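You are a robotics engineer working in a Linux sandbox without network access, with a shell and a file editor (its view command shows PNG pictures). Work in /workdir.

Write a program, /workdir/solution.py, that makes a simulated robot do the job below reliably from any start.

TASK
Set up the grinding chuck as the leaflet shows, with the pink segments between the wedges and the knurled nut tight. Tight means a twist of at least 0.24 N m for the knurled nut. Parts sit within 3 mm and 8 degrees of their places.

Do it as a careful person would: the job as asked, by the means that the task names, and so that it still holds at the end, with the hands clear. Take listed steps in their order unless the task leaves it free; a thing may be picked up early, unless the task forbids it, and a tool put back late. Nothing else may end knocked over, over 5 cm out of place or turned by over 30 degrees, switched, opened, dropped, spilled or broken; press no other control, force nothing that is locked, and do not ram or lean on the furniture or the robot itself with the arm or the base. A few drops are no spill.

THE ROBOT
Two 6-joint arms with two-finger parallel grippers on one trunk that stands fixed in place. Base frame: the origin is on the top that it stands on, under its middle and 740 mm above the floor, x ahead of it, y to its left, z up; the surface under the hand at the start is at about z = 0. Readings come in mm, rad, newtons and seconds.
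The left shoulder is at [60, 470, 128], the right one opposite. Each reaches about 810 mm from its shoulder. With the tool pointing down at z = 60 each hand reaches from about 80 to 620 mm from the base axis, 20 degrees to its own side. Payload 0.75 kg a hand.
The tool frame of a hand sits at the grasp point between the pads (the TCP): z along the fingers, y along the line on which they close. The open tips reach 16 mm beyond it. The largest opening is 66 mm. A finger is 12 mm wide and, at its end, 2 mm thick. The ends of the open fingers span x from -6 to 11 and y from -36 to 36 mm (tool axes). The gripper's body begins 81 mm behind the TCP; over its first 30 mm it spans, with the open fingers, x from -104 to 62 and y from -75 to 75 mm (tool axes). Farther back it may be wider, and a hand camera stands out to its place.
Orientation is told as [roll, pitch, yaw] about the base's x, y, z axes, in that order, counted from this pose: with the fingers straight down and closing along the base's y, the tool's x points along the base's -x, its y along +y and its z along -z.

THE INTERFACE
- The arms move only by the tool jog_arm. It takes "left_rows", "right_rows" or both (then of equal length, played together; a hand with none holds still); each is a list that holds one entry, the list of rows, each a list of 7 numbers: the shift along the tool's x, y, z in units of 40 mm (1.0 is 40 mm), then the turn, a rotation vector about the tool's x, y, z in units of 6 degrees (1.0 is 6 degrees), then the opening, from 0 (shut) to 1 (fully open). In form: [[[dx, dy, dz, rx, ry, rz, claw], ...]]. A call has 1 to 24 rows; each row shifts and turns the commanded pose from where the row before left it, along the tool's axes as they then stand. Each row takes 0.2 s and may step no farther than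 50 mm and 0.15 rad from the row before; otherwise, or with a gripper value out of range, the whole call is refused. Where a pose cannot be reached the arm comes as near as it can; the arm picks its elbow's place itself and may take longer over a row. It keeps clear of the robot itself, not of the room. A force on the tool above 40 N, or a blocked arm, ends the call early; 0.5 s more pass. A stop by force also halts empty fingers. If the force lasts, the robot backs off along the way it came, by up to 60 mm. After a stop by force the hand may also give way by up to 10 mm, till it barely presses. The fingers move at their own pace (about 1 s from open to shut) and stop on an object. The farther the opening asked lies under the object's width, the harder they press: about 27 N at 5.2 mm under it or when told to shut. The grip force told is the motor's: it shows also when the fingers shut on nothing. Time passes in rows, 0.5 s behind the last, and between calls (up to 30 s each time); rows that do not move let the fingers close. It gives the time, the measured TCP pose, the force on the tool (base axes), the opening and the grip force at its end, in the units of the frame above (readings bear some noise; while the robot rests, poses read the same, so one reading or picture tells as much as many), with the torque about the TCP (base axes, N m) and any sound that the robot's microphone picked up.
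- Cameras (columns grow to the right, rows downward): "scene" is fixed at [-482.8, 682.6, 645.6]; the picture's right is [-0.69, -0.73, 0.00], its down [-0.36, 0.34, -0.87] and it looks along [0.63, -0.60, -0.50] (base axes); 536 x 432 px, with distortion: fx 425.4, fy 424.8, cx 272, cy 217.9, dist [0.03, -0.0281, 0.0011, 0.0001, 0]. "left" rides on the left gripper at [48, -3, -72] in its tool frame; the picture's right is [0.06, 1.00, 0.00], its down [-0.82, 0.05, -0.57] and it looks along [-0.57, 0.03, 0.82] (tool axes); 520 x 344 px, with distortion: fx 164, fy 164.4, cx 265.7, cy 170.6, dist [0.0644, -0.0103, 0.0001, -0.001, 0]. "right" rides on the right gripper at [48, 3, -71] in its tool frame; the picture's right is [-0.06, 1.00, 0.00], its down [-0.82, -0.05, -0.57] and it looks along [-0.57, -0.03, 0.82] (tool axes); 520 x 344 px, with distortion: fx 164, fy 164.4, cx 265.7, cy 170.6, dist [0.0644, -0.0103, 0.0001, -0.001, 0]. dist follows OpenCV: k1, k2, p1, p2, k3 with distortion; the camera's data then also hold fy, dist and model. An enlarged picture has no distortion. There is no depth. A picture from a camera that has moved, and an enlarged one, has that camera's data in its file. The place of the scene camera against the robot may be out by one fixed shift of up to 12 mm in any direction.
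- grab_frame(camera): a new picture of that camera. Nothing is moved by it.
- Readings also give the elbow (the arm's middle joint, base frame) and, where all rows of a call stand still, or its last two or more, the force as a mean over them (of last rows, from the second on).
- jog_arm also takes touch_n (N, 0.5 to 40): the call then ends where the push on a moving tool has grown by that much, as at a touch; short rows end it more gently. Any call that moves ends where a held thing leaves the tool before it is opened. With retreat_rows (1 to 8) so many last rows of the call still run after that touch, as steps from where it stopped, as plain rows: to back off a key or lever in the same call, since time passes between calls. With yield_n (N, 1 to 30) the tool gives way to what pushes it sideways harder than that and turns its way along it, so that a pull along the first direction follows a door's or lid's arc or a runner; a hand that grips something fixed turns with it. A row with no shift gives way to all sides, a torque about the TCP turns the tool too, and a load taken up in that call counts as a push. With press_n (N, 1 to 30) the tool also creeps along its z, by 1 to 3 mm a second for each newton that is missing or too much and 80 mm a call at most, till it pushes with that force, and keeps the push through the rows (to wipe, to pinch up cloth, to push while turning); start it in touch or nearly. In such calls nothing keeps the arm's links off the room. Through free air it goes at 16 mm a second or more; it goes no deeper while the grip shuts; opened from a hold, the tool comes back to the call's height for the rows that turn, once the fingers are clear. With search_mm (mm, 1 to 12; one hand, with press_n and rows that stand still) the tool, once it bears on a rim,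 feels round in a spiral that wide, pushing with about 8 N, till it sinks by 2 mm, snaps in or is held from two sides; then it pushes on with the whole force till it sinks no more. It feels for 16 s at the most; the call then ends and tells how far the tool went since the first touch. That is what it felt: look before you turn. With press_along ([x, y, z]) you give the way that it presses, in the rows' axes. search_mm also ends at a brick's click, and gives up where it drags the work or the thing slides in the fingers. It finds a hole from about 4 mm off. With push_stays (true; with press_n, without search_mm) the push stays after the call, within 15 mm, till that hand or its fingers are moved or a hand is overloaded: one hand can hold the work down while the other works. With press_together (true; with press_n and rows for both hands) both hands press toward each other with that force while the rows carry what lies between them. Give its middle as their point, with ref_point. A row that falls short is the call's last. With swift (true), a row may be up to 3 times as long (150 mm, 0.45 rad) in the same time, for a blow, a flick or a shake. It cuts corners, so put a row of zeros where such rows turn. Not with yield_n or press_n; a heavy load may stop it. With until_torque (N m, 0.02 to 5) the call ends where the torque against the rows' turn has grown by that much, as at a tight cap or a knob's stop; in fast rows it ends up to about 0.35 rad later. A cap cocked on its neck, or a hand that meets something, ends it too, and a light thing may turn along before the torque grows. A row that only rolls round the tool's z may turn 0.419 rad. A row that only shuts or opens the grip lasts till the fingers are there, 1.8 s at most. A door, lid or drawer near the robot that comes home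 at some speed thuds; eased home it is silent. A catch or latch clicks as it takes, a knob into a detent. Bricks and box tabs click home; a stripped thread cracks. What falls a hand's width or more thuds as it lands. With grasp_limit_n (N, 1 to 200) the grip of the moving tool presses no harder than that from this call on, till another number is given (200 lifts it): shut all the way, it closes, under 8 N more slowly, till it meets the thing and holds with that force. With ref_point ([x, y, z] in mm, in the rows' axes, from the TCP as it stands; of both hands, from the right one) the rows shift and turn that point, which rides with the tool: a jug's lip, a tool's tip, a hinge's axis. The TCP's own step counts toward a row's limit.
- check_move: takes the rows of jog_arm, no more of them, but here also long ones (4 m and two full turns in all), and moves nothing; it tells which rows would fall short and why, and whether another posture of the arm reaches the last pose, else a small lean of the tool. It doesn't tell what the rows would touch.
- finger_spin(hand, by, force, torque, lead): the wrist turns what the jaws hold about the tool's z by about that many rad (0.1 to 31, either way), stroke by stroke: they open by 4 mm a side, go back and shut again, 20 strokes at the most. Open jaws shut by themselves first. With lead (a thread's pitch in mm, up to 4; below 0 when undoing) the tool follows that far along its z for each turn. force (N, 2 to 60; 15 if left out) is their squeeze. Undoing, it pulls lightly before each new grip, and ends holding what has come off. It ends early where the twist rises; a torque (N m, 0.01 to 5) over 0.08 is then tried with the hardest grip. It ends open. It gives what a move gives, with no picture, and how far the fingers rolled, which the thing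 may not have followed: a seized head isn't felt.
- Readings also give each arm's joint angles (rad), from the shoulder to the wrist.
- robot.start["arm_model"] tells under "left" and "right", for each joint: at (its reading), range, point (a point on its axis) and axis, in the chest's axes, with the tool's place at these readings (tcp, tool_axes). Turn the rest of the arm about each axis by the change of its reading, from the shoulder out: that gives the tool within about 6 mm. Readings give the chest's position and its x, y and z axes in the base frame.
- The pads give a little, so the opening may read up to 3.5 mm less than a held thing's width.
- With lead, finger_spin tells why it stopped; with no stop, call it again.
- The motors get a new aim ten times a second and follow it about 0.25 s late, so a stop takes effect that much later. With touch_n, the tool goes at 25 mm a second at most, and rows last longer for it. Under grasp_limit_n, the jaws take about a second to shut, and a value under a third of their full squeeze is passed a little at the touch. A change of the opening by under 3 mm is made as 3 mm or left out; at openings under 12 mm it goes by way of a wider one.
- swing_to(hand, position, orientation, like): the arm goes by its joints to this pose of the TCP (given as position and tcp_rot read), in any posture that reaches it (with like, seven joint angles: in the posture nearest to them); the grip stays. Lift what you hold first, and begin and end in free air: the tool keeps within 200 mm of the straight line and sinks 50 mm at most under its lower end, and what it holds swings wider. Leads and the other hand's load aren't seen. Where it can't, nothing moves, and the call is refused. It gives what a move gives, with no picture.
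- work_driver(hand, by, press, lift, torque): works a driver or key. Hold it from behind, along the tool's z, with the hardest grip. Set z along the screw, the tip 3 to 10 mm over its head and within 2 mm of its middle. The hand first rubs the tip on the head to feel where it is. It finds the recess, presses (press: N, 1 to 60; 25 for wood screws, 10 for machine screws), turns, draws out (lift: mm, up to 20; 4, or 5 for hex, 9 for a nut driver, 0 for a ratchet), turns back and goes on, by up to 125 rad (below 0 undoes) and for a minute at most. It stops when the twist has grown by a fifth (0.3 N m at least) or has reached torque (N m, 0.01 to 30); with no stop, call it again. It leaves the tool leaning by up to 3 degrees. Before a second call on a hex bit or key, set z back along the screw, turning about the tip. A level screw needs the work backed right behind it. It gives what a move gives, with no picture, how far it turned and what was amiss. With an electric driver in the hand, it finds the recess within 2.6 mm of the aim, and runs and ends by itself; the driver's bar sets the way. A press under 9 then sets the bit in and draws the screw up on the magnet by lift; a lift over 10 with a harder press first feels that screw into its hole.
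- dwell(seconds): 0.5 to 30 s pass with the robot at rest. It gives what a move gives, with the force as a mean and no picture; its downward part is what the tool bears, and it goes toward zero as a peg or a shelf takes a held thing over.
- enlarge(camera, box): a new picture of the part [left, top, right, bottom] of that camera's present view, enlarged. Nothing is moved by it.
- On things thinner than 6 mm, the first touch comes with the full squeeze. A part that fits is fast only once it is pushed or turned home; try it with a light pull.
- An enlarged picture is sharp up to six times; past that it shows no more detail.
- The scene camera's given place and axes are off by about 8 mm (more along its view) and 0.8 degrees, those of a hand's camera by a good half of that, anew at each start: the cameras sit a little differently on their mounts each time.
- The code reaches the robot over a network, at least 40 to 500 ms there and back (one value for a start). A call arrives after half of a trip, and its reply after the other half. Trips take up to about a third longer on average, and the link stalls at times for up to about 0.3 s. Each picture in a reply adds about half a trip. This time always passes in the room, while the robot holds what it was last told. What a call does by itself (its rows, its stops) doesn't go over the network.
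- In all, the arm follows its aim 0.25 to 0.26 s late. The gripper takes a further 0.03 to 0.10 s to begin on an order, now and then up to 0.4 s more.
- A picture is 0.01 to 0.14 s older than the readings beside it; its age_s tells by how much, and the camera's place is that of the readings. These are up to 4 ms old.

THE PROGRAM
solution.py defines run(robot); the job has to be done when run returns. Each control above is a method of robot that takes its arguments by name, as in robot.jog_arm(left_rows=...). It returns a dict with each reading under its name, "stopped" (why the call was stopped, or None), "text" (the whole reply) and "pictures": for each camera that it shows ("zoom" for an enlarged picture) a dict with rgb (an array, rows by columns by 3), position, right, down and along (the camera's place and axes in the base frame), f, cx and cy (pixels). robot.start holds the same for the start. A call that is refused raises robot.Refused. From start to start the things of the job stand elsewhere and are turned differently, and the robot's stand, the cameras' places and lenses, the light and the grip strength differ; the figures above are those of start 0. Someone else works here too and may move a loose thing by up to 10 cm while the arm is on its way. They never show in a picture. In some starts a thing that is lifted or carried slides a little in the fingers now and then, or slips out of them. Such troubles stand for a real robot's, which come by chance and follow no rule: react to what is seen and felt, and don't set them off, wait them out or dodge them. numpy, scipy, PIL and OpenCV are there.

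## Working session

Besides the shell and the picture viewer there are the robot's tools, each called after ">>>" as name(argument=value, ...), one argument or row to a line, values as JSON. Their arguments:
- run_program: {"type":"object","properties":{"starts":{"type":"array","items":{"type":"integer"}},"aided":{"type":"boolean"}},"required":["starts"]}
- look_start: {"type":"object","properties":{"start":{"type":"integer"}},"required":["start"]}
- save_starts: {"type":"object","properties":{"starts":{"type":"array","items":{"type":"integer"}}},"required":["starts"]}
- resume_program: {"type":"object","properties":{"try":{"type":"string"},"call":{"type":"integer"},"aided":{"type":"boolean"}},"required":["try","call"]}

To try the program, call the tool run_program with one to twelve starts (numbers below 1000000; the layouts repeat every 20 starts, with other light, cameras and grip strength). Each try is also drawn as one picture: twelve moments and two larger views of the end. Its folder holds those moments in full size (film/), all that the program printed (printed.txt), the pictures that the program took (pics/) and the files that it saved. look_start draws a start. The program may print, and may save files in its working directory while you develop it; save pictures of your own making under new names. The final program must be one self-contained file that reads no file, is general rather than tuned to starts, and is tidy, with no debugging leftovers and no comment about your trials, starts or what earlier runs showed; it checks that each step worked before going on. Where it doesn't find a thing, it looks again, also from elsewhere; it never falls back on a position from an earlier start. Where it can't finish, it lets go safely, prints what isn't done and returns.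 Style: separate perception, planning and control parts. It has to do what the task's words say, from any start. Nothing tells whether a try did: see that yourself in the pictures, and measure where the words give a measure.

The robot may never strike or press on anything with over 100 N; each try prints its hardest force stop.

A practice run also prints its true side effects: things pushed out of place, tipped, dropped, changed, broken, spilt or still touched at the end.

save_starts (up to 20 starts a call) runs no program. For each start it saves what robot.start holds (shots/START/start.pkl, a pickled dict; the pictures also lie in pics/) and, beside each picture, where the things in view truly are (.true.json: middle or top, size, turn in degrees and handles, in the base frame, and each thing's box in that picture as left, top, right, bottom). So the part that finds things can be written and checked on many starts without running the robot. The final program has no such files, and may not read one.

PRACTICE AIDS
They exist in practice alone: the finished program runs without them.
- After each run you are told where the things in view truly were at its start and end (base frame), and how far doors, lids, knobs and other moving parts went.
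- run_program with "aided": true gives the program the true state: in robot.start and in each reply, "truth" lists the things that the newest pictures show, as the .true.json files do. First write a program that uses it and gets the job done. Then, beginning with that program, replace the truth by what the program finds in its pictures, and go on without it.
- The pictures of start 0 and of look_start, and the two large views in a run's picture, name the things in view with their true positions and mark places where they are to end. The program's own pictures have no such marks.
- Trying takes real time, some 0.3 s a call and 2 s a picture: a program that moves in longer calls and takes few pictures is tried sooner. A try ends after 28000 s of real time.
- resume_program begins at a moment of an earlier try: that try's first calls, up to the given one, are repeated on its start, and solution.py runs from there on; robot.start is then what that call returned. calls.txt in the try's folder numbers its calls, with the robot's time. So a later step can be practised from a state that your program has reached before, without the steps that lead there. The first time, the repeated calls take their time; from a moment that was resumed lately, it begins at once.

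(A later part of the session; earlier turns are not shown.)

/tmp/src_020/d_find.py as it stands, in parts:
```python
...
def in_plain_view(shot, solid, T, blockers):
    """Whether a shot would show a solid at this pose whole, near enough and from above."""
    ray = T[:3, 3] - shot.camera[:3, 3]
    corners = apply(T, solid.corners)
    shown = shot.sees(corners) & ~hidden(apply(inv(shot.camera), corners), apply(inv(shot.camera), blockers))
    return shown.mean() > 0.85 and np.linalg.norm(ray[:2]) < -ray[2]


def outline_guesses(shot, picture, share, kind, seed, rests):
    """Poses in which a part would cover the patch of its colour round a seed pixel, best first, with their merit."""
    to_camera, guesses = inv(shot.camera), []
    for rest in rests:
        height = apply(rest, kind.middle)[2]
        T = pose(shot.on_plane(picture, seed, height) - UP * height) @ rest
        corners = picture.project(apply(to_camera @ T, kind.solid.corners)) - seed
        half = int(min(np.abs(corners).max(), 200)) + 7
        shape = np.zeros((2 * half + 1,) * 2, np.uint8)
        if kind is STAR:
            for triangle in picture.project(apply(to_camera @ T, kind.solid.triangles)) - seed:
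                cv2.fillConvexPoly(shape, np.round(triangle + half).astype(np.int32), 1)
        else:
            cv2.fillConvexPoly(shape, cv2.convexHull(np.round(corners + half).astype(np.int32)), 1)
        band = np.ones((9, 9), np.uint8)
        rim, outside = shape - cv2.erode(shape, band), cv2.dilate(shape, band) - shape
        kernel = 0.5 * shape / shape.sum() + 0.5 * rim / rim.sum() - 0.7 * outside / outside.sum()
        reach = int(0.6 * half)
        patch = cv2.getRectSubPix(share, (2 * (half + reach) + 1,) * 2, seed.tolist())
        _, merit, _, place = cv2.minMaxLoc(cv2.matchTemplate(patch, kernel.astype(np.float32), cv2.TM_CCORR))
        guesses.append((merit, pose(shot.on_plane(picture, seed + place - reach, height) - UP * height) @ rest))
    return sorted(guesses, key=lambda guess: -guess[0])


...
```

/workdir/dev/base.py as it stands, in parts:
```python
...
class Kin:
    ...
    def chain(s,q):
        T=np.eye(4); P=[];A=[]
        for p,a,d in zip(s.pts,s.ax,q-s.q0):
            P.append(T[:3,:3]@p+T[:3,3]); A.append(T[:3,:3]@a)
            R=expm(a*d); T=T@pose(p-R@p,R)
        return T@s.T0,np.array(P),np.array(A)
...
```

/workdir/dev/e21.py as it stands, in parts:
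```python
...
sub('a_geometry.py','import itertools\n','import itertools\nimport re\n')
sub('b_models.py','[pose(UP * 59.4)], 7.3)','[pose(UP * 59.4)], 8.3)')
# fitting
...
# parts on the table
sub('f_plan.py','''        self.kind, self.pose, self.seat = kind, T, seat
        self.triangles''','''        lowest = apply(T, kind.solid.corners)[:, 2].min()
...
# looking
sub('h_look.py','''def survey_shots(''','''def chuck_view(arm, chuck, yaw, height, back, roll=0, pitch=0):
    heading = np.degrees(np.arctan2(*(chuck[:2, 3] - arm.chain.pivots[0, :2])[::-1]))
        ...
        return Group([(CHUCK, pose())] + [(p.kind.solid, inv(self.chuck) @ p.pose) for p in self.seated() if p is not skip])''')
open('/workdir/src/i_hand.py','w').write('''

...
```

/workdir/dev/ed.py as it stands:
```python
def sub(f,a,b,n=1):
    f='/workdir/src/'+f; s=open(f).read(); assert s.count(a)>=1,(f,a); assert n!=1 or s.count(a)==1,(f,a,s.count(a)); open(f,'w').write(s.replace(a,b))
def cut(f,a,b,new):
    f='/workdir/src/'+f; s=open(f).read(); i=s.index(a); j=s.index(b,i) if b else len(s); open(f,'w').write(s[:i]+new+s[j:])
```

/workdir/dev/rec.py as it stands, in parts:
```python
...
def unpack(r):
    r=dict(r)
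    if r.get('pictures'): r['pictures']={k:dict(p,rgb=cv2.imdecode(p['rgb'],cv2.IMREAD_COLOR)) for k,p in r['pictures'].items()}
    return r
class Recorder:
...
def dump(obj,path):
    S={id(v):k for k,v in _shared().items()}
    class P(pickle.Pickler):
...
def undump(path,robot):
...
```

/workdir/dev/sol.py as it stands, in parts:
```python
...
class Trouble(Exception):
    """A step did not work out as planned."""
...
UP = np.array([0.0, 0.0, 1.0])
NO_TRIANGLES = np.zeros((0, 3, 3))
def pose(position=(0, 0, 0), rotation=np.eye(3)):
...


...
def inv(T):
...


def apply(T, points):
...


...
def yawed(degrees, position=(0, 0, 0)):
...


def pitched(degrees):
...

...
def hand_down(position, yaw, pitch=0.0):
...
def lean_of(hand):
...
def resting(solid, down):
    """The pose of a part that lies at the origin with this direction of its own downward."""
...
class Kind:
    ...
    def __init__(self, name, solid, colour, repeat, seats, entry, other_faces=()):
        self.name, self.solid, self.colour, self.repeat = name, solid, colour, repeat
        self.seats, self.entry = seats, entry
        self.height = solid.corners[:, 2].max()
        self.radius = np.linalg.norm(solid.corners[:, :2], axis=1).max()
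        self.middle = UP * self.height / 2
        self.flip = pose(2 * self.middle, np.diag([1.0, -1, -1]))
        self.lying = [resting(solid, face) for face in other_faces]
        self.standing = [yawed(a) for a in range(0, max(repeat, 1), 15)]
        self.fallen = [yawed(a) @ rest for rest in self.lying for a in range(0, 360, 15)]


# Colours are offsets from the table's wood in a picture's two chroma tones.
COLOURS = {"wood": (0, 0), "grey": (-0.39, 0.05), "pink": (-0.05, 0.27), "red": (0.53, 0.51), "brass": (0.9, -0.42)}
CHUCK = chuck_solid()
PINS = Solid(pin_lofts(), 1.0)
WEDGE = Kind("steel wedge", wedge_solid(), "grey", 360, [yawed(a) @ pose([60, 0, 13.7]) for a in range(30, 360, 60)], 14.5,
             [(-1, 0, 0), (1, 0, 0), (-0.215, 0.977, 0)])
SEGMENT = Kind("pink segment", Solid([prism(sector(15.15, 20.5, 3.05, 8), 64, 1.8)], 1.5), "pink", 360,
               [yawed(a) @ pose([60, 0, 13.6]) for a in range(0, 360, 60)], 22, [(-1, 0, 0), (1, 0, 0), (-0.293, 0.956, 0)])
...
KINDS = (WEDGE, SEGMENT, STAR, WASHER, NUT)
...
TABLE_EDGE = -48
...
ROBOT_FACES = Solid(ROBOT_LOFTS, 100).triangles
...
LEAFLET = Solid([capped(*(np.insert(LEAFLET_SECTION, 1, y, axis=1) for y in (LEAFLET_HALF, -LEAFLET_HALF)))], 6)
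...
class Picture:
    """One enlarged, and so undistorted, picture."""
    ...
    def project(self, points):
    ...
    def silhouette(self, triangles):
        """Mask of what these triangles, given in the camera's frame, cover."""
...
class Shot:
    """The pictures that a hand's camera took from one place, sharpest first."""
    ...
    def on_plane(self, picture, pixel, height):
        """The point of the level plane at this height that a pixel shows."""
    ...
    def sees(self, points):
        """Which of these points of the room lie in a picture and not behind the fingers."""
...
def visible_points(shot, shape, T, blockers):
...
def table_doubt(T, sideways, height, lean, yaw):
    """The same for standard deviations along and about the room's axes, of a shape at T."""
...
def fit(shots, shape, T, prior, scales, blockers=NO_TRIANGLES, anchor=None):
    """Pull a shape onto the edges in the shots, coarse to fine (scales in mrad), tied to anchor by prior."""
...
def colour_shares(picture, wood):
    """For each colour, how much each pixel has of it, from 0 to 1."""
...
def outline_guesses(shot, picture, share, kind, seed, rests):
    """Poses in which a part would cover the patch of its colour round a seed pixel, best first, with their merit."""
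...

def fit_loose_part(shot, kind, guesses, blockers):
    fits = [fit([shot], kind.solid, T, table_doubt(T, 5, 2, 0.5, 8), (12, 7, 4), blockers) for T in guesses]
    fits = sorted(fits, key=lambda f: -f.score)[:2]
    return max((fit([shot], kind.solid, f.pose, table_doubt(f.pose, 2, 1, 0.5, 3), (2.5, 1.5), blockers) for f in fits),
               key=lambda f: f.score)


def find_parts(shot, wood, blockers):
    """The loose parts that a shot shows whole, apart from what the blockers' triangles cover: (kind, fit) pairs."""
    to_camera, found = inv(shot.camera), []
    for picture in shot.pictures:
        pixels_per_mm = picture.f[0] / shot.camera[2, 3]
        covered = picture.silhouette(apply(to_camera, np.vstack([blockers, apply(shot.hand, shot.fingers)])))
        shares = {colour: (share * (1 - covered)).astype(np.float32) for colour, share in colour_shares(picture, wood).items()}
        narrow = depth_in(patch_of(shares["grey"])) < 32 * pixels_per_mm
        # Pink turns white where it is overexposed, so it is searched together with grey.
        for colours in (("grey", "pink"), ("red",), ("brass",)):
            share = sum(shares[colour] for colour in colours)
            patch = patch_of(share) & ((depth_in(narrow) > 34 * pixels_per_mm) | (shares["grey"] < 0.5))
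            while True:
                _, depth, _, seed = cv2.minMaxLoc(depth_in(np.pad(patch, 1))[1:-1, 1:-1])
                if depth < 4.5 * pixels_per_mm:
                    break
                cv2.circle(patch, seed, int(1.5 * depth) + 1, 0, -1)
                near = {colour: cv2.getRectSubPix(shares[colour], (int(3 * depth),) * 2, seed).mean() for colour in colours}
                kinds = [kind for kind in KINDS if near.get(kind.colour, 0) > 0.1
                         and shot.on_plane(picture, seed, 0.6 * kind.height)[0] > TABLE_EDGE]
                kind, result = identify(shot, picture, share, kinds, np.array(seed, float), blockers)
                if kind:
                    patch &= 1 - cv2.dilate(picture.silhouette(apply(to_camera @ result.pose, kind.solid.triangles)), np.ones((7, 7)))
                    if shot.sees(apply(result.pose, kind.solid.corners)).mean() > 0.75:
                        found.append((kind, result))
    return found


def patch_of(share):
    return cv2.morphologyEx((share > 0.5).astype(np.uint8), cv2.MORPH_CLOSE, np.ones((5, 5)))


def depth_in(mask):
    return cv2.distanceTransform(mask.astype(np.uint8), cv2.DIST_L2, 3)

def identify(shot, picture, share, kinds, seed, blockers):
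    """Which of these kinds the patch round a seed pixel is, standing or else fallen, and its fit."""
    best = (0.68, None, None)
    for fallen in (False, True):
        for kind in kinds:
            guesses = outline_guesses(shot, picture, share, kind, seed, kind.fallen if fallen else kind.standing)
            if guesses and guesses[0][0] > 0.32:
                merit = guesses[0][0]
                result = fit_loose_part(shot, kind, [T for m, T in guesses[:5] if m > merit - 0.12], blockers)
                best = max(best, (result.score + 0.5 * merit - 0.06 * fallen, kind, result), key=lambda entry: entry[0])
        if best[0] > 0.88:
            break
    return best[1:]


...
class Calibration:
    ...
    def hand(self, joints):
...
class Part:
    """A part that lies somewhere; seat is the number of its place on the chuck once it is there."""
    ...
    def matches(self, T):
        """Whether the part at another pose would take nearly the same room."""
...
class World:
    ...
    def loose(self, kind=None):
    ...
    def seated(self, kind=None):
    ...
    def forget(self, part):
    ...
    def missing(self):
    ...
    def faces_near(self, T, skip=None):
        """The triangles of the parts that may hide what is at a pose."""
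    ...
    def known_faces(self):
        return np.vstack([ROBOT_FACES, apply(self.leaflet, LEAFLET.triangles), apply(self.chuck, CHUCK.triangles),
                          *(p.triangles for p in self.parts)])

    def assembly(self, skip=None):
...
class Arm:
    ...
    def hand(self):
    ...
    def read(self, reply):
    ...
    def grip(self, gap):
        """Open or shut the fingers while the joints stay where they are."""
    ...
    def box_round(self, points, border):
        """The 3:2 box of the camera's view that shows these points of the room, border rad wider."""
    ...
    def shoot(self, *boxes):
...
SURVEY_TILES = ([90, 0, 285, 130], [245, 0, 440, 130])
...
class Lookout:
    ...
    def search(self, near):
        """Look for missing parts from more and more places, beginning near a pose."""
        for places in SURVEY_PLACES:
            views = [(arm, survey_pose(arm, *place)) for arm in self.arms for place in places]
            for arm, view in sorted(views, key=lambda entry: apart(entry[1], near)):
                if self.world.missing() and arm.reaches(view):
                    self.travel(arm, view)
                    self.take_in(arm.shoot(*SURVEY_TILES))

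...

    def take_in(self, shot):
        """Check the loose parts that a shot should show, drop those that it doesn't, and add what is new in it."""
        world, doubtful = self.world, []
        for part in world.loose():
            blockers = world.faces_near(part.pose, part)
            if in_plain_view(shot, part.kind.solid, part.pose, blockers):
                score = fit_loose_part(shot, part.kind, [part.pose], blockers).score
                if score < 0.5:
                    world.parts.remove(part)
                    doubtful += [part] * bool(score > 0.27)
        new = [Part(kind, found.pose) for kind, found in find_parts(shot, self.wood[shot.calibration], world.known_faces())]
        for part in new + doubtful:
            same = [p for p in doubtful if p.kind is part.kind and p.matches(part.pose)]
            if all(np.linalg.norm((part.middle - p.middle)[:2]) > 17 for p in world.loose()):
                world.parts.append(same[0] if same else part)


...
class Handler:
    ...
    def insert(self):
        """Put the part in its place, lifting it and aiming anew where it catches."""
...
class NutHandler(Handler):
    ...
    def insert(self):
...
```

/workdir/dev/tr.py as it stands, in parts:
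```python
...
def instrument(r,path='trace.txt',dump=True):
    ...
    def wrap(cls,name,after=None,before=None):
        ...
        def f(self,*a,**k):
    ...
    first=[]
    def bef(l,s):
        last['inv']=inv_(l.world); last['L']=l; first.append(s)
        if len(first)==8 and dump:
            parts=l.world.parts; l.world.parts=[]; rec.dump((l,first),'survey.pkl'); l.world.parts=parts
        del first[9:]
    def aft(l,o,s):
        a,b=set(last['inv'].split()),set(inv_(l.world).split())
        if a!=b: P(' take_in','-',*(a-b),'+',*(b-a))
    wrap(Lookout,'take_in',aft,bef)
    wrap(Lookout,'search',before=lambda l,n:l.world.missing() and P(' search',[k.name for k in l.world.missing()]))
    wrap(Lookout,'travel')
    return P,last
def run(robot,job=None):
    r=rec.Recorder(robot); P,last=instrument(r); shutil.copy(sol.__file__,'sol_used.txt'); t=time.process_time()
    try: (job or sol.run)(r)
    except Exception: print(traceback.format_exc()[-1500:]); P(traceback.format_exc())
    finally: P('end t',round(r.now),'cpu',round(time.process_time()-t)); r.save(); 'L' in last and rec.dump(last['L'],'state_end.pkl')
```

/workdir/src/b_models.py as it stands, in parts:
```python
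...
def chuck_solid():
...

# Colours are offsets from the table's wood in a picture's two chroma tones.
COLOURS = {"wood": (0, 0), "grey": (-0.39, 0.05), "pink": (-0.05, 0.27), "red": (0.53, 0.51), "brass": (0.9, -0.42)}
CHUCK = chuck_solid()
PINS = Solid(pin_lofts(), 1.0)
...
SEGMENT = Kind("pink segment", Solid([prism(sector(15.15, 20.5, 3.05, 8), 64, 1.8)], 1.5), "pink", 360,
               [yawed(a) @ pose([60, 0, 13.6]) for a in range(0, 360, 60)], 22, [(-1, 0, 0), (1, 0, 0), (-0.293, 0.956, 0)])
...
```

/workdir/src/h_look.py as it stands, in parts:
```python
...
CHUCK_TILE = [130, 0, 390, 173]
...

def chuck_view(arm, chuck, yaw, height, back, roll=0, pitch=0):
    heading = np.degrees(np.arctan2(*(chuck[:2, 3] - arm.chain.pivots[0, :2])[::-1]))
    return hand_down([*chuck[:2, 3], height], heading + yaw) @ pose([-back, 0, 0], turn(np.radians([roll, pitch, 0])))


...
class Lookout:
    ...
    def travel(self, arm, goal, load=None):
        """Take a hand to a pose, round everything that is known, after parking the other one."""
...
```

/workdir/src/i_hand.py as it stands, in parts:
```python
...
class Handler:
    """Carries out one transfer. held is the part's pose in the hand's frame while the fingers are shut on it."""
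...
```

View /workdir/v/a.png

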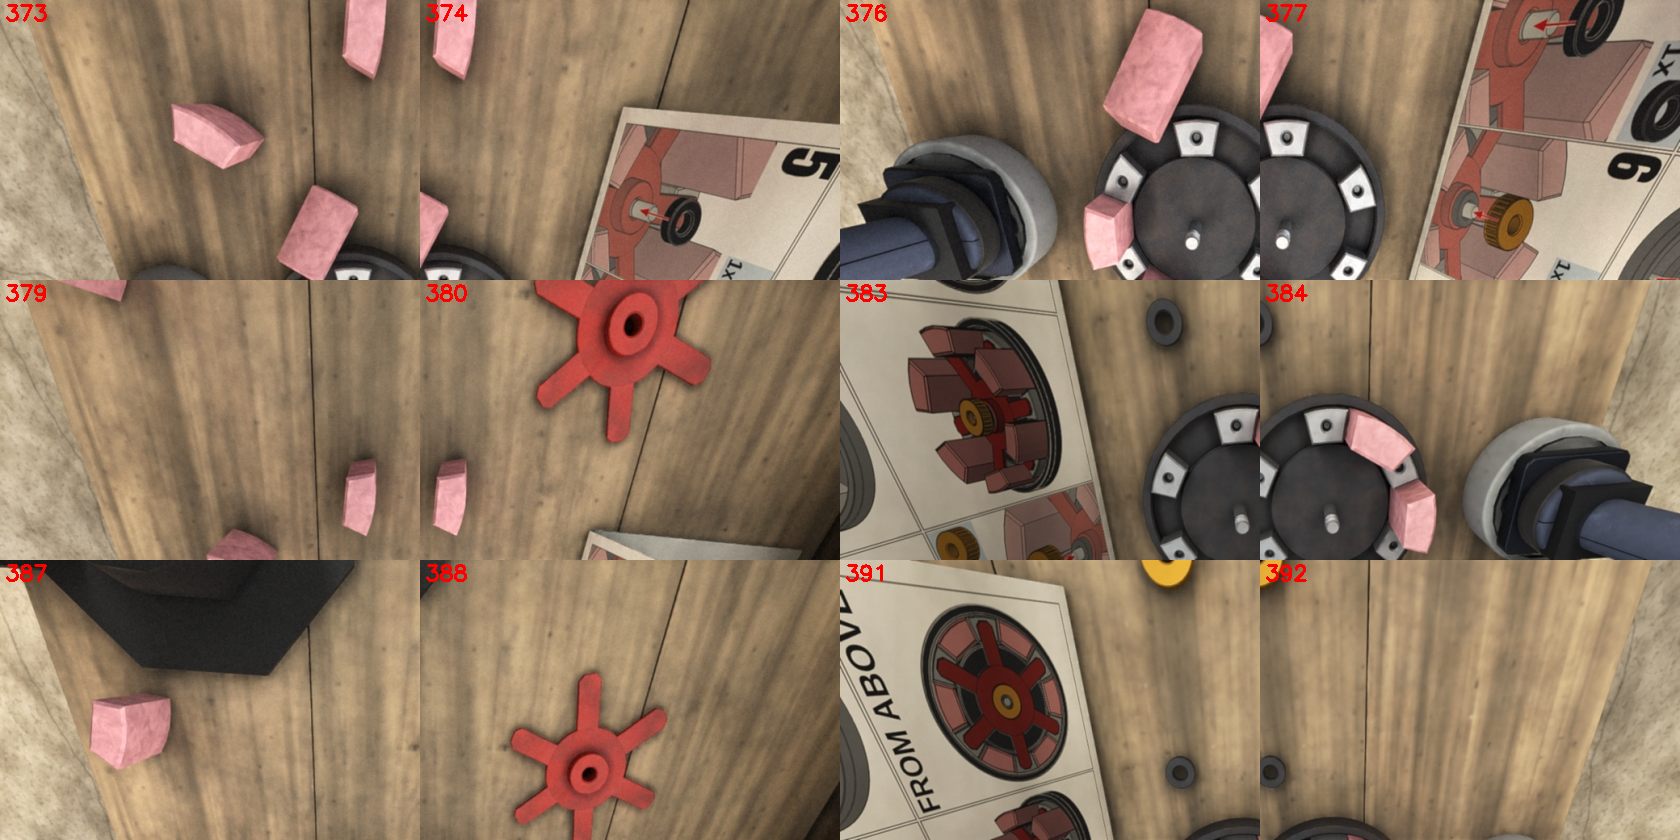

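```bash
cd /workdir; cat > /tmp/c.py <<'EOF'
import pickle,glob,numpy as np
for d in sorted(glob.glob('runs/*/log.pkl')):
    try: log,_=pickle.load(open(d,'rb'))
    except Exception: continue
    P=[(*x['centre'][:2],x['yaw']) for n,k,r in log if not isinstance(r,str) for x in r.get('truth') or [] if 'chuck' in x['name']]
    if len(P)>50:
        P=np.array(P,float); m=np.abs(P-P[0]).max(0)
        if m.max()>1.5: print(d.split('/')[1],m,end='; ')
EOF
timeout 500 python3 /tmp/c.py; echo; grep -h "not where it was" runs/02*/trace.txt | cut -c1-110; cat dev/det.py | head -50
```

```text
020_start61 [ 7. 16.  3.]; 020_start68 [2. 5. 2.]; 020_start97 [ 6. 16.  4.]; 023_start151 [0. 2. 0.]; 024_start157 [1. 2. 0.]; 
197 TROUBLE in see_part : the steel wedge is not where it was score 0.02
204 TROUBLE in see_part : the steel wedge is not where it was score 0.07
313 TROUBLE in see_part : the steel wedge is not where it was score 0.02
188 TROUBLE in see_part : the steel wedge is not where it was score 0.02
155 TROUBLE in see_part : the steel wedge is not where it was score 0.03
546 TROUBLE in see_part : the thick washer is not where it was score 0.16
124 TROUBLE in see_part : the steel wedge is not where it was score 0.03
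84 TROUBLE in see_part : the steel wedge is not where it was score 0.06
369 TROUBLE in follow_chuck : the chuck is not where it was score 0.26
"""Detector test on recorded surveys."""
import rec, sol, glob, sys, time, pickle, lay, re, pl
from sol import *
np.set_printoptions(precision=1,suppress=True,linewidth=200)
SH={'steel wedge':WEDGE,'grinding segment':SEGMENT,'star clamp':STAR,'thick washer':WASHER,'knurled nut':NUT}
def sets():
    for f in sorted(glob.glob('/workdir/dev/prep_*.pkl'))+sorted(glob.glob('/workdir/runs/*/survey.pkl')):
        n=int(re.search(r'start(\d+)',f)[1])
        if len(sys.argv)>1 and str(n) not in sys.argv and sys.argv[1] not in('even','odd'): continue
        if len(sys.argv)>1 and sys.argv[1]==('odd','even')[n%2]: continue
        if 'prep_' in f:
            arms,wood,S,C,T=pickle.load(open(f,'rb')); Lf=find_leaflet(S,wood)
        else:
            L,S=rec.undump(f,None); arms,wood,C,Lf=L.arms,L.wood,L.world.chuck,L.world.leaflet
        w=World(); w.furnish(C,Lf); K=Lookout(arms,w); K.wood=wood
        yield n,K,S
def truth(n):
    T=lay.truth(n)
    if n%20==4 and sum('segm' in t['name'] for t in T)<6: T.append(dict(name='grinding segment',centre=[77,243,32],yaw=0,tilt=0))
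    return T
if __name__=='__main__':
  for n,K,S in sets():
    t=time.time(); w=K.world; T=truth(n); off=w.chuck[:2,3]-[165,-50 if n%20 in(8,10) else 0]
    for s in S: K.take_in(s)
    seen=set(); err=[0]; false=[]
    for p in w.parts:
        d,i=min((np.linalg.norm(p.middle[:2]-off-t['centre'][:2]),i) for i,t in enumerate(T) if SH.get(t['name']) is p.kind); k=p.kind
        y=(yaw_of(p.pose)-T[i]['yaw']+k.repeat/2)%max(k.repeat,1)-k.repeat/2
        if d<8 and (T[i].get('tilt') and lean_of(p.pose)>80 or lean_of(p.pose)<5 and (abs(y)<8 or k is STAR)): seen.add(i); err.append(d)
        else: false.append((k.name,p.middle.round(),round(d),round(y),round(lean_of(p.pose))))
    print(n,len(seen),'err',round(max(err),1),'FALSE',false,'missed',[(t['name'],t['centre']) for i,t in enumerate(T) if t['name'] in SH and i not in seen],round(time.time()-t,1),flush=True)
```

```bash
cd /workdir; cat > /tmp/e2.py <<'EOF'
import sys; sys.path.insert(0,'/workdir/dev')
from ed import *
sub('b_models.py','''        self.fallen = [yawed(a) @ rest for rest in self.lying for a in range(0, 360, 15)]
''','''        self.fallen = [yawed(a) @ rest for rest in self.lying for a in range(0, 360, 15)]
        leaning = [resting(solid, apply(yawed(a) @ pitched(tilt), -UP)) for tilt in (1, 22, 45, 68, 90)
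                   for a in np.arange(0, max(repeat, 1), 22 / np.sin(np.radians(tilt)))]
        self.propped = [yawed(a, UP * 15) @ rest for rest in leaning for a in range(0, 360, 20)]

    def lies_flat(self, T):
        """Whether a part at this pose rests on the table alone."""
        ups = [rest[2, :3] * [1, side, side] for rest in (pose(), *self.lying) for side in (1, -1)]
        return apply(T, self.solid.corners)[:, 2].min() < 7 and (ups @ T[2, :3]).max() > np.cos(np.radians(5))
''')
cut('d_find.py','def fit_loose_part','def patch_of','''def fit_loose_part(shot, kind, guesses, blockers):
    """The best fit from these guesses. The height and lean of a part that lies flat on the table are all but known."""
    def pull(T, sideways, yaw, scales):
        height, lean = (0.4 * sideways, 0.5) if kind.lies_flat(T) else (4 * sideways, 1.5 * yaw)
        return fit([shot], kind.solid, T, table_doubt(T, max(sideways, height / 2), height, lean, yaw), scales, blockers)

    fits = sorted((pull(T, 5, 8, (12, 7, 4)) for T in guesses), key=lambda f: -f.score)
    return max((pull(f.pose, 2, 3, (2.5, 1.5)) for f in fits[:2]), key=lambda f: f.score)


def open_colours(shot, picture, wood, known, chuck):
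    """A picture's colour shares, apart from the fingers, the known triangles and the dark steel of the chuck's."""
    covered, on_chuck = (picture.silhouette(apply(inv(shot.camera), faces)) for faces in
                         (np.vstack([known, apply(shot.hand, shot.fingers)]), chuck))
    shares = {colour: (share * (1 - covered)).astype(np.float32) for colour, share in colour_shares(picture, wood).items()}
    if on_chuck.any():
        shares["grey"] *= 1 - on_chuck * (picture.tones[..., 0] < np.median(picture.tones[on_chuck > 0, 0]) + 0.45)
    return shares


def find_parts(shot, wood, known, chuck, strays):
    """The loose parts that a shot shows whole, apart from what the known triangles cover: (kind, fit) pairs.

    Parts of the kinds in strays may also lean on something or lie on the chuck, which is given as triangles too.
    """
    to_camera, blockers, found = inv(shot.camera), np.vstack([known, chuck]), []
    for picture in shot.pictures:
        pixels_per_mm = picture.f[0] / shot.camera[2, 3]
        shares = open_colours(shot, picture, wood, *((known, chuck) if strays else (blockers, NO_TRIANGLES)))
        narrow = depth_in(patch_of(shares["grey"])) < 32 * pixels_per_mm
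        # Pink turns white where it is overexposed, so it is searched together with grey.
        for colours in (("grey", "pink"), ("red",), ("brass",)):
            share = sum(shares[colour] for colour in colours)
            patch = patch_of(share) & ((depth_in(narrow) > 34 * pixels_per_mm) | (shares["grey"] < 0.5))
            while True:
                _, depth, _, seed = cv2.minMaxLoc(depth_in(np.pad(patch, 1))[1:-1, 1:-1])
                if depth < 4.5 * pixels_per_mm:
                    break
                cv2.circle(patch, seed, int(1.5 * depth) + 1, 0, -1)
                near = {colour: cv2.getRectSubPix(shares[colour], (int(3 * depth),) * 2, seed).mean() for colour in colours}
                kinds = [kind for kind in KINDS if near.get(kind.colour, 0) > 0.1
                         and shot.on_plane(picture, seed, 0.6 * kind.height)[0] > TABLE_EDGE]
                kind, result = identify(shot, picture, share, kinds, strays, np.array(seed, float), blockers)
                if kind:
                    patch &= 1 - cv2.dilate(picture.silhouette(apply(to_camera @ result.pose, kind.solid.triangles)), np.ones((7, 7)))
                    if shot.sees(apply(result.pose, kind.solid.corners)).mean() > 0.75:
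                        found.append((kind, result))
    return found


''')
cut('d_find.py','def identify','','''def identify(shot, picture, share, kinds, strays, seed, blockers):
    """Which of these kinds the patch round a seed pixel is, and its fit: standing, else fallen, else, of strays, propped."""
    best = (0.68, None, None)
    for handicap, tries, ways in ((0, 5, {k: k.standing for k in kinds}), (0.06, 5, {k: k.fallen for k in kinds}),
                                  (0.12, 16, {k: k.propped for k in kinds if k in strays})):
        for kind, rests in ways.items():
            guesses = outline_guesses(shot, picture, share, kind, seed, rests)
            if guesses and guesses[0][0] > 0.32:
                merit = guesses[0][0]
                result = fit_loose_part(shot, kind, [T for m, T in guesses[:tries] if m > merit - 0.12], blockers)
                best = max(best, (result.score + 0.5 * merit - handicap, kind, result), key=lambda entry: entry[0])
        if best[0] > 0.88:
            break
    return best[1:]
''')
sub('f_plan.py','''        return np.vstack([ROBOT_FACES, apply(self.leaflet, LEAFLET.triangles), apply(self.chuck, CHUCK.triangles),
                          *(p.triangles for p in self.parts)])
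''','''        return np.vstack([ROBOT_FACES, apply(self.leaflet, LEAFLET.triangles), *(p.triangles for p in self.parts)])
''')
sub('h_look.py','self.take_in(arm.shoot(*SURVEY_TILES))','self.take_in(arm.shoot(*SURVEY_TILES), self.world.missing())')
sub('h_look.py','def take_in(self, shot):','def take_in(self, shot, strays=()):')
sub('h_look.py','''        new = [Part(kind, found.pose) for kind, found in find_parts(shot, self.wood[shot.calibration], world.known_faces())]
        for part in new + doubtful:
''','''        new = find_parts(shot, self.wood[shot.calibration], world.known_faces(), apply(world.chuck, CHUCK.triangles), strays)
        for part in [Part(kind, found.pose) for kind, found in new] + doubtful:
''')
EOF
python3 /tmp/e2.py && python3 dev/build.py
sed -i 's/    def bef(l,s):/    def bef(l,s,*x):/; s/    def aft(l,o,s):/    def aft(l,o,s,*x):/' dev/tr.py
cat > dev/st.py <<'EOF'
"""Stray finder on logged search shots: st.py run state from to"""
import rec, sol, sys, time, pickle
from sol import *
np.set_printoptions(precision=1,suppress=True,linewidth=200)
def shots(log,L,a,b):
    arms={x.side:x for x in L.arms}; i=0
    while i<=b and i<len(log):
        n,k,r=log[i]
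        if n in('jog_arm','swing_to') and not isinstance(r,str) and i>a-12: [x.read(r) for x in L.arms]
        if n=='enlarge' and i>=a:
            j=i
            while j<len(log) and log[j][0]=='enlarge': j+=1
            arm=arms[k['camera']]
            yield i,Shot([Picture(rec.unpack(log[m][2])['pictures']['zoom']) for m in range(i,j)],arm.joints,arm.gap,arm.calibration),[t for m in range(i,j) for t in log[m][2].get('truth') or []]
            i=j-1
        i+=1
def draw(shot,found):
    ims=[]
    for p in shot.pictures:
        im=p.rgb[...,::-1].copy()
        for kind,T in found:
            c=visible_points(shot,kind.solid,T,NO_TRIANGLES)
            for x,y in p.project(apply(inv(shot.camera)@T,kind.solid.points[c])): cv2.circle(im,(int(x+.5),int(y+.5)),0,(0,255,0),-1)
        ims.append(im)
    return ims
if __name__=='__main__':
    d='/workdir/runs/'+sys.argv[1]; log,_=pickle.load(open(d+'/log.pkl','rb'))
    h=rec.undump(f'{d}/state_{sys.argv[2]}.pkl',None); L=h.lookout; w=L.world; w.forget(h.part); ims=[]
    for i,s,truth in shots(log,L,int(sys.argv[3]),int(sys.argv[4])):
        t=time.time(); F=find_parts(s,L.wood[s.calibration],w.known_faces(),apply(w.chuck,CHUCK.triangles),[h.kind])
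        print(i,round(time.time()-t,1),[(k.name,round(f.score,2),round(f.support),apply(f.pose,k.middle),round(180-lean_of(f.pose)),round(apply(f.pose,k.solid.corners)[:,2].min(),1)) for k,f in F],flush=True)
        if F: ims+=draw(s,[(k,f.pose) for k,f in F])[:2]
    if ims: ims=ims[:6]; ims+=[ims[0]*0]*(-len(ims)%3); cv2.imwrite('/workdir/v/a.png',np.vstack([np.hstack(ims[i:i+3]) for i in range(0,len(ims),3)]))
EOF
cd dev; OMP_NUM_THREADS=1 timeout 550 python3 st.py 023_start140 353 372 452
```

```text
373 7.6 [('pink segment', np.float64(0.69), 199, array([134.3,  91.7,  29.4]), 113, np.float64(3.6)), ('pink segment', np.float64(0.64), 205, array([131.3,  94.6,  30. ]), 74, np.float64(7.1))]
376 11.4 [('pink segment', np.float64(0.52), 255, array([134.1,  90.9,  26.5]), 106, np.float64(5.3))]
379 0.1 []
383 0.5 []
387 0.1 []
391 0.2 []
394 0.1 []
397 0.1 []
401 5.7 [('pink segment', np.float64(0.67), 256, array([132.9,  92.9,  31.3]), 74, np.float64(7.1)), ('pink segment', np.float64(0.67), 256, array([132.9,  92.9,  31.3]), 74, np.float64(7.1))]
404 4.1 []
407 3.1 [('pink segment', np.float64(0.63), 218, array([132.5,  89.4,  20.8]), 70, np.float64(-1.0))]
410 2.2 []
414 23.0 []
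418 5.3 []
421 0.1 []
424 0.4 []
428 0.2 []
431 35.1 []
435 0.2 []
439 0.1 []
442 0.1 []
445 0.7 []
448 0.1 []
451 0.4 []
```

View /workdir/v/a.png

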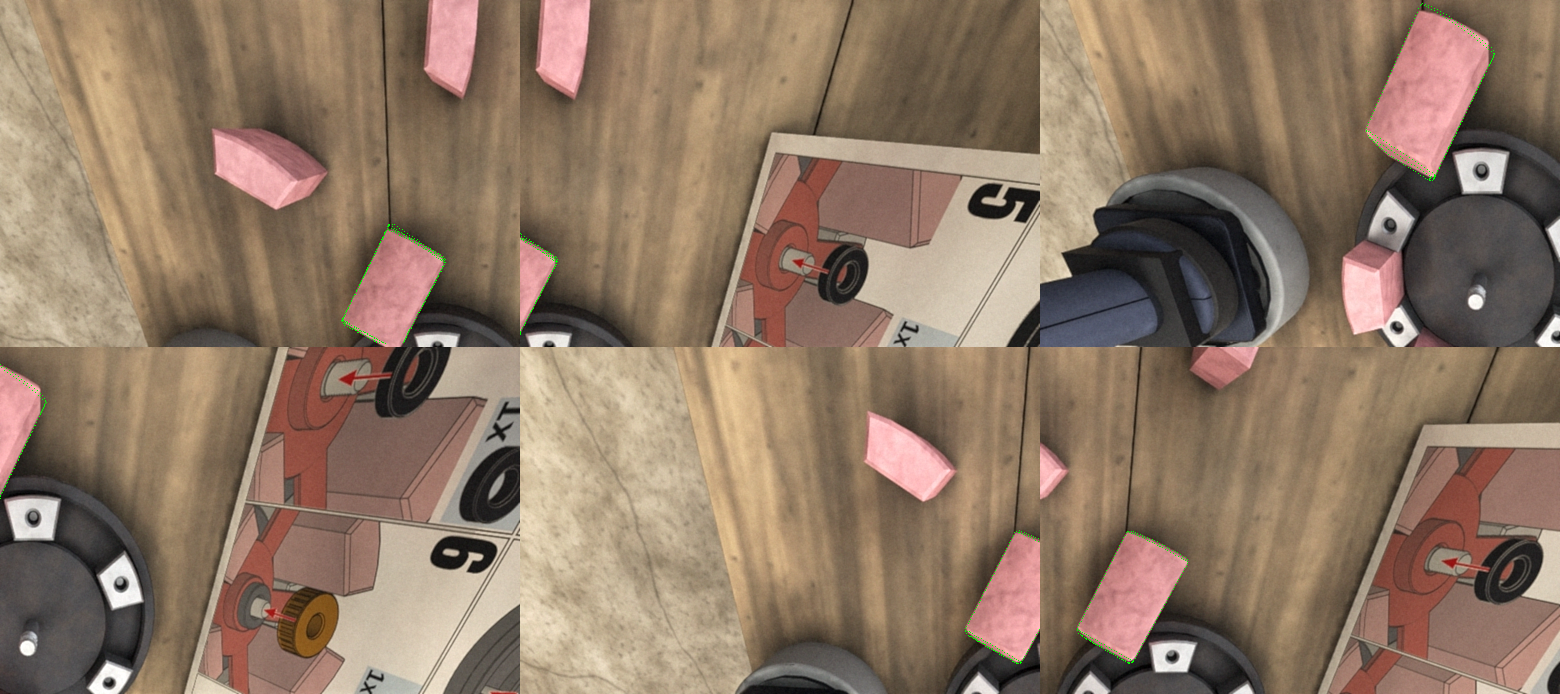

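```bash
cd /workdir; cat > /tmp/e3.py <<'EOF'
import sys; sys.path.insert(0,'/workdir/dev')
from ed import *
sub('d_find.py','def fit_loose_part(shot, kind, guesses, blockers):','def fit_loose_part(shots, kind, guesses, blockers):')
sub('d_find.py','return fit([shot], kind.solid, T, table_doubt(T, max(','return fit(shots, kind.solid, T, table_doubt(T, max(')
sub('d_find.py','def outline_guesses(shot, picture, share, kind, seed, rests):','def outline_guesses(shot, picture, share, seed, kind, rests):')
sub('d_find.py','identify(shot, picture, share, kinds, strays, np.array(seed, float), blockers)','identify([(shot, picture, share, np.array(seed, float))], kinds, strays, blockers)')
cut('d_find.py','def identify','','''def identify(patches, kinds, strays, blockers):
    """Which of these kinds some (shot, picture, share, seed) patches show, and its fit: standing, else fallen, else propped."""
    best = (0.68, None, None)
    for handicap, tries, ways in ((0, 5, {k: k.standing for k in kinds}), (0.06, 5, {k: k.fallen for k in kinds if k.fallen}),
                                  (0.12, 16, {k: k.propped for k in kinds if k in strays})):
        for kind, rests in ways.items():
            guesses = [outline_guesses(*patch, kind, rests)[:tries] for patch in patches]
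            merit = max(ranked[0][0] for ranked in guesses)
            if merit > 0.32:
                starts = [T for ranked in guesses for m, T in ranked if m > ranked[0][0] - 0.12]
                result = fit_loose_part([patch[0] for patch in patches], kind, starts, blockers)
                best = max(best, (result.score + 0.5 * merit - handicap, kind, result), key=lambda entry: entry[0])
        if best[0] > 0.88:
            break
    return best[1:]


def identify_at(shots, wood, known, chuck, part):
    """The fit, in any pose, of a part that is about in its place in all these shots; None if it is not there."""
    patches = []
    for shot in shots:
        picture = shot.pictures[-1]
        shares = open_colours(shot, picture, wood, known, chuck)
        share = sum(shares[colour] for colours in FAMILIES if part.kind.colour in colours for colour in colours)
        patches.append((shot, picture, share, picture.project(apply(inv(shot.camera), part.middle))))
    return identify(patches, [part.kind], [part.kind], np.vstack([known, chuck]))[1]
''')
sub('d_find.py','''        # Pink turns white where it is overexposed, so it is searched together with grey.
        for colours in (("grey", "pink"), ("red",), ("brass",)):
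''','''        for colours in FAMILIES:
''')
sub('b_models.py','''# Colours are offsets from the table's wood in a picture's two chroma tones.
''','''# Colours are offsets from the table's wood in a picture's two chroma tones.
# Pink turns white where it is overexposed, so it is searched together with grey.
''')
sub('b_models.py','CHUCK = chuck_solid()','FAMILIES = (("grey", "pink"), ("red",), ("brass",))\nCHUCK = chuck_solid()')
sub('h_look.py','fit_loose_part(shot,','fit_loose_part([shot],')
sub('i_hand.py','fit_loose_part(shot,','fit_loose_part([shot],')
sub('h_look.py','''                    self.take_in(arm.shoot(*SURVEY_TILES), self.world.missing())
''','''                    for part in self.take_in(arm.shoot(*SURVEY_TILES), self.world.missing()):
                        self.examine(arm, part)

    def examine(self, arm, part):
        """Look at a part from three sides, since it may have fallen in any way."""
        world, shots = self.world, []
        for view in filter(arm.reaches, (view_of(arm, pose(part.middle), yaw, 150, 50) for yaw in (-90, 0, 90))):
            with contextlib.suppress(Blocked):
                self.travel(arm, view)
                shots.append(arm.shoot(arm.box_round(apply(part.pose, part.kind.solid.corners), 0.1), CHUCK_TILE))
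        if len(shots) > 1:
            world.forget(part)
            found = identify_at(shots, self.wood[arm.calibration], world.known_faces(), apply(world.chuck, CHUCK.triangles), part)
            if found:
                world.parts.append(Part(part.kind, found.pose))
''')
sub('h_look.py','chuck_view','view_of',n=0)
sub('i_hand.py','chuck_view','view_of',n=0)
sub('h_look.py','''def view_of(arm, chuck, yaw, height, back, roll=0, pitch=0):
    heading = np.degrees(np.arctan2(*(chuck[:2, 3] - arm.chain.pivots[0, :2])[::-1]))
    return hand_down([*chuck[:2, 3], height], heading + yaw)''','''def view_of(arm, T, yaw, height, back, roll=0, pitch=0):
    heading = np.degrees(np.arctan2(*(T[:2, 3] - arm.chain.pivots[0, :2])[::-1]))
    return hand_down([*T[:2, 3], height], heading + yaw)''')
cut('h_look.py','    def take_in','','''    def take_in(self, shot, strays=()):
        """Check the loose parts that a shot should show, drop those that it doesn't, and add what is new in it; gives that."""
        world, doubtful = self.world, []
        for part in world.loose():
            blockers = world.faces_near(part.pose, part)
            if in_plain_view(shot, part.kind.solid, part.pose, blockers):
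                score = fit_loose_part([shot], part.kind, [part.pose], blockers).score
                if score < 0.5:
                    world.parts.remove(part)
                    doubtful += [part] * bool(score > 0.27)
        found = find_parts(shot, self.wood[shot.calibration], world.known_faces(), apply(world.chuck, CHUCK.triangles), strays)
        new = [Part(kind, result.pose) for kind, result in found]
        for part in new + doubtful:
            same = [p for p in doubtful if p.kind is part.kind and p.matches(part.pose)]
            if all(np.linalg.norm((part.middle - p.middle)[:2 if p.seat is None else 3]) > 17 for p in world.parts):
                world.parts.append(same[0] if same else part)
        return [part for part in new if part in world.parts]
''')
EOF
python3 /tmp/e3.py && python3 dev/build.py
python3 - <<'EOF'
s=open('/workdir/dev/tr.py').read()
s=s.replace("    wrap(Lookout,'travel')\n","""    wrap(Lookout,'travel')
    pp=lambda p:f'{p.kind.name.split()[1]} {p.middle} lean {180-lean_of(p.pose):.0f} low {apply(p.pose,p.kind.solid.corners)[:,2].min():.1f} flat {p.kind.lies_flat(p.pose)}'
    def ex_b(l,arm,part):
        P(' examine',pp(part)); last['old']=list(l.world.parts)
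        if dump: rec.dump((l,arm,part),f'exam_{num()}.pkl')
    def ex_a(l,o,arm,part):
        new=[p for p in l.world.parts if p not in last['old']]
        T=min([t for t in r.truth or [] if t['name'].split()[-1]==part.kind.name.split()[-1]],key=lambda t:np.linalg.norm(t['centre']-part.middle),default={})
        P('  ->',*map(pp,new),S(),'TRUTH',T.get('centre'),T.get('tilt'))
    wrap(Lookout,'examine',ex_a,ex_b)
""")
s=s.replace("def run(robot,job=None):\n    r=rec.Recorder(robot); P,last=instrument(r);","def run(robot,job=None,extra=None):\n    r=rec.Recorder(robot); P,last=instrument(r); extra and extra(r,P);")
s+='''
def drops(share=0.45,most=6,kinds=None):
    """Practice only: lets go of a carried part at some place on its way."""
    def extra(r,P):
        rng=np.random.default_rng(int(r.start['pictures']['left']['rgb'].sum())); old=Handler.carry; n=[0]
        def carry(h,height):
            if h.seat is not None and n[0]<most and rng.random()<share and (kinds is None or h.kind in kinds):
                n[0]+=1; arm=h.arm; here=arm.hand@h.held; c=h.world.chuck[:2,3]
                d=here[:2,3]-c; L=np.linalg.norm(d); at=c+d/L*min(L,rng.uniform(45,125))
                low=apply(here,h.kind.solid.corners)[:,2].min(); z=rng.uniform(15,35)+(78 if h.world.seated(SEGMENT) or np.linalg.norm(at-c)<45+h.kind.radius/2 else 36)
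                goal=pose([*(at-here[:2,3]),z-low])@arm.hand
                try: h.lookout.travel(arm,goal,apply(h.held,h.kind.solid.points[::4]))
                except Blocked: return old(h,height)
                P('DROP',h.kind.name,at-c,round(z)); arm.grip(arm.gap+8); arm.grip(0)
                raise Trouble('dropped on purpose')
            return old(h,height)
        Handler.carry=carry
    return extra
'''
open('/workdir/dev/tr.py','w').write(s)
EOF
cat > solution.py <<'EOF'
import sys; sys.path.insert(0,'/workdir/dev')
import tr
def run(robot): tr.run(robot,extra=tr.drops())
EOF
cd dev; python3 -c "
import time;t=time.time();import tr,sol;print(time.time()-t,[len(k.propped) for k in sol.KINDS])"
```

```text
0.4175527095794678 [954, 954, 198, 90, 90]
```

>>> run_program(
  starts=[1,3,22],
  aided=true,
)

```text
start 1: the program ran to its end; ended at 4908 s after 2089 calls; force stops 2, the hardest at 54 N; side effects: none; picture: runs/026_start1/film.png
truly, at the start (base frame, mm): steel wedge middle [25.0, -90.0, 11.0], turned 26.0 degrees; grinding segment middle [160.0, 134.0, 32.0], turned 19.0 degrees; steel wedge middle [187.0, -215.0, 11.0], turned -12.0 degrees; grinding segment middle [45.0, 116.0, 32.0], turned 2.0 degrees; steel wedge middle [45.0, -332.0, 11.0], turned 36.0 degrees; grinding segment middle [33.0, 320.0, 32.0], turned -68.0 degrees; steel wedge middle [192.0, -164.0, 11.0], turned 142.0 degrees; grinding segment middle [105.0, 179.0, 32.0], turned -23.0 degrees; steel wedge middle [196.0, -271.0, 11.0], turned 13.0 degrees; grinding segment middle [43.0, 262.0, 32.0], turned 115.0 degrees; steel wedge middle [204.0, -338.0, 11.0], turned 19.0 degrees; grinding segment middle [110.0, 344.0, 32.0], turned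 -117.0 degrees; star clamp middle [247.0, 347.0, 8.0], turned -14.0 degrees; thick washer middle [256.0, -141.0, 4.0], turned 59.0 degrees; knurled nut middle [292.0, -280.0, 8.0], turned -110.0 degrees
truly, at the end (base frame, mm): steel wedge middle [165.0, -60.0, 25.0], turned -90.0 degrees; grinding segment middle [135.0, 52.0, 46.0], turned 119.0 degrees; steel wedge middle [113.0, 30.0, 25.0], turned 149.0 degrees; grinding segment middle [225.0, -1.0, 46.0], turned 0.0 degrees; steel wedge middle [217.0, -30.0, 25.0], turned -30.0 degrees; grinding segment middle [195.0, -53.0, 46.0], turned -60.0 degrees; steel wedge middle [165.0, 60.0, 25.0], turned 90.0 degrees; grinding segment middle [134.0, -51.0, 46.0], turned -121.0 degrees; steel wedge middle [113.0, -30.0, 25.0], turned -150.0 degrees; grinding segment middle [105.0, 0.0, 46.0], turned 180.0 degrees; steel wedge middle [217.0, 30.0, 25.0], turned 31.0 degrees; grinding segment middle [195.0, 50.0, 46.0], turned 61.0 degrees; star clamp middle [165.0, -1.0, 44.0], turned -30.0 degrees; knurled nut middle [165.0, 0.0, 67.0], turned -38.0 degrees; punch case middle [25.0, -695.0, 9.0], turned -2.0 degrees; chuck body middle [165.0, 0.0, 34.0], turned -90.0 degrees
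Trying again: dropped on purpose.
Trying again: the steel wedge is not where it was.
Trying again: dropped on purpose.
Trying again: dropped on purpose.
Trying again: dropped on purpose.
Trying again: dropped on purpose.
Trying again: dropped on purpose.
Trying again: the left arm stopped in row 5 (left hand): the force on the tool passed its limit at 50 N (the readings are from after the stop).
Trying again: the left arm stopped in row 5 (left hand): the force on the tool passed its limit at 54 N (the readings are from after the stop).

start 3: the program ran to its end; ended at 833 s after 428 calls; force stops 0; side effects: none; picture: runs/026_start3/film.png
truly, at the start (base frame, mm): steel wedge middle [55.0, -144.0, 11.0], turned -160.0 degrees; grinding segment middle [170.0, 174.0, 32.0], turned 32.0 degrees; steel wedge middle [75.0, -236.0, 11.0], turned 115.0 degrees; grinding segment middle [9.0, 208.0, 32.0], turned 23.0 degrees; steel wedge middle [21.0, -283.0, 11.0], turned 5.0 degrees; grinding segment middle [134.0, 349.0, 32.0], turned -32.0 degrees; steel wedge middle [139.0, -169.0, 11.0], turned 35.0 degrees; grinding segment middle [18.0, 104.0, 32.0], turned -41.0 degrees; steel wedge middle [198.0, -276.0, 11.0], turned -1.0 degrees; grinding segment middle [104.0, 181.0, 32.0], turned -8.0 degrees; steel wedge middle [200.0, -325.0, 11.0], turned 2.0 degrees; grinding segment middle [-11.0, 282.0, 32.0], turned -20.0 degrees; star clamp middle [309.0, 345.0, 8.0], turned 99.0 degrees; thick washer middle [-12.0, -88.0, 4.0], turned 11.0 degrees; knurled nut middle [222.0, -189.0, 8.0], turned -87.0 degrees; leaflet middle [372.0, 2.0, 133.0], turned -90.0 degrees
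truly, at the end (base frame, mm): steel wedge middle [113.0, -30.0, 25.0], turned -149.0 degrees; grinding segment middle [170.0, 174.0, 32.0], turned 32.0 degrees; steel wedge middle [104.0, 1.0, 29.0], turned 179.0 degrees; grinding segment middle [9.0, 208.0, 32.0], turned 23.0 degrees; steel wedge middle [113.0, 30.0, 25.0], turned 150.0 degrees; grinding segment middle [134.0, 349.0, 32.0], turned -32.0 degrees; steel wedge middle [165.0, 60.0, 25.0], turned 91.0 degrees; grinding segment middle [18.0, 104.0, 32.0], turned -41.0 degrees; steel wedge middle [165.0, -60.0, 25.0], turned -90.0 degrees; grinding segment middle [104.0, 181.0, 32.0], turned -8.0 degrees; steel wedge middle [217.0, -30.0, 25.0], turned -30.0 degrees; grinding segment middle [-11.0, 282.0, 32.0], turned -20.0 degrees; star clamp middle [309.0, 345.0, 8.0], turned 99.0 degrees; thick washer middle [-12.0, -88.0, 4.0], turned 11.0 degrees; knurled nut middle [222.0, -189.0, 8.0], turned -87.0 degrees; leaflet middle [372.0, 2.0, 133.0], turned -90.0 degrees
Trying again: dropped on purpose.
Trying again: dropped on purpose.
Trying again: dropped on purpose.
Trying again: dropped on purpose.
Giving up: there is no room to grasp the steel wedge.
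Not done: 1 x steel wedge not in place.
Not done: 6 x pink segment not in place.
Not done: 1 x star clamp not in place.
Not done: 1 x thick washer not in place.
Not done: 1 x knurled nut not in place.
Not done: the nut is not known to be tight; it took 0.00 N m.

start 22: the program ran to its end; ended at 523 s after 207 calls; force stops 0; side effects: none; picture: runs/026_start22/film.png
truly, at the start (base frame, mm): steel wedge middle [31.0, -162.0, 11.0], turned -7.0 degrees; grinding segment middle [27.0, 138.0, 32.0], turned 28.0 degrees; steel wedge middle [82.0, -206.0, 11.0], turned -16.0 degrees; grinding segment middle [23.0, 206.0, 32.0], turned -9.0 degrees; steel wedge middle [86.0, -261.0, 11.0], turned 3.0 degrees; grinding segment middle [48.0, 339.0, 32.0], turned -15.0 degrees; steel wedge middle [203.0, -129.0, 11.0], turned -22.0 degrees; grinding segment middle [215.0, 147.0, 32.0], turned -35.0 degrees; steel wedge middle [130.0, -230.0, 11.0], turned -33.0 degrees; grinding segment middle [161.0, 191.0, 32.0], turned -20.0 degrees; steel wedge middle [112.0, -318.0, 11.0], turned -27.0 degrees; grinding segment middle [139.0, 259.0, 32.0], turned -82.0 degrees; star clamp middle [257.0, 308.0, 8.0], turned 161.0 degrees; thick washer middle [139.0, -129.0, 4.0], turned -36.0 degrees; knurled nut middle [213.0, -241.0, 8.0], turned -69.0 degrees; leaflet middle [376.0, -49.0, 133.0], turned -87.0 degrees
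truly, at the end (base frame, mm): steel wedge middle [31.0, -162.0, 11.0], turned -7.0 degrees; grinding segment middle [27.0, 138.0, 32.0], turned 28.0 degrees; steel wedge middle [82.0, -206.0, 11.0], turned -16.0 degrees; grinding segment middle [23.0, 206.0, 32.0], turned -9.0 degrees; steel wedge middle [86.0, -261.0, 11.0], turned 3.0 degrees; grinding segment middle [48.0, 339.0, 32.0], turned -15.0 degrees; steel wedge middle [194.0, -50.0, 28.0], turned 118.0 degrees; grinding segment middle [215.0, 147.0, 32.0], turned -35.0 degrees; steel wedge middle [130.0, -230.0, 11.0], turned -33.0 degrees; grinding segment middle [161.0, 191.0, 32.0], turned -20.0 degrees; steel wedge middle [112.0, -318.0, 11.0], turned -27.0 degrees; grinding segment middle [139.0, 259.0, 32.0], turned -82.0 degrees; star clamp middle [257.0, 308.0, 8.0], turned 161.0 degrees; thick washer middle [177.0, -160.0, 4.0], turned -29.0 degrees; knurled nut middle [213.0, -241.0, 8.0], turned -69.0 degrees; leaflet middle [376.0, -49.0, 133.0], turned -87.0 degrees
Trying again: dropped on purpose.
Giving up: there is no room to grasp the steel wedge.
Not done: 6 x steel wedge not in place.
Not done: 6 x pink segment not in place.
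Not done: 1 x star clamp not in place.
Not done: 1 x thick washer not in place.
Not done: 1 x knurled nut not in place.
Not done: the nut is not known to be tight; it took 0.00 N m.
```

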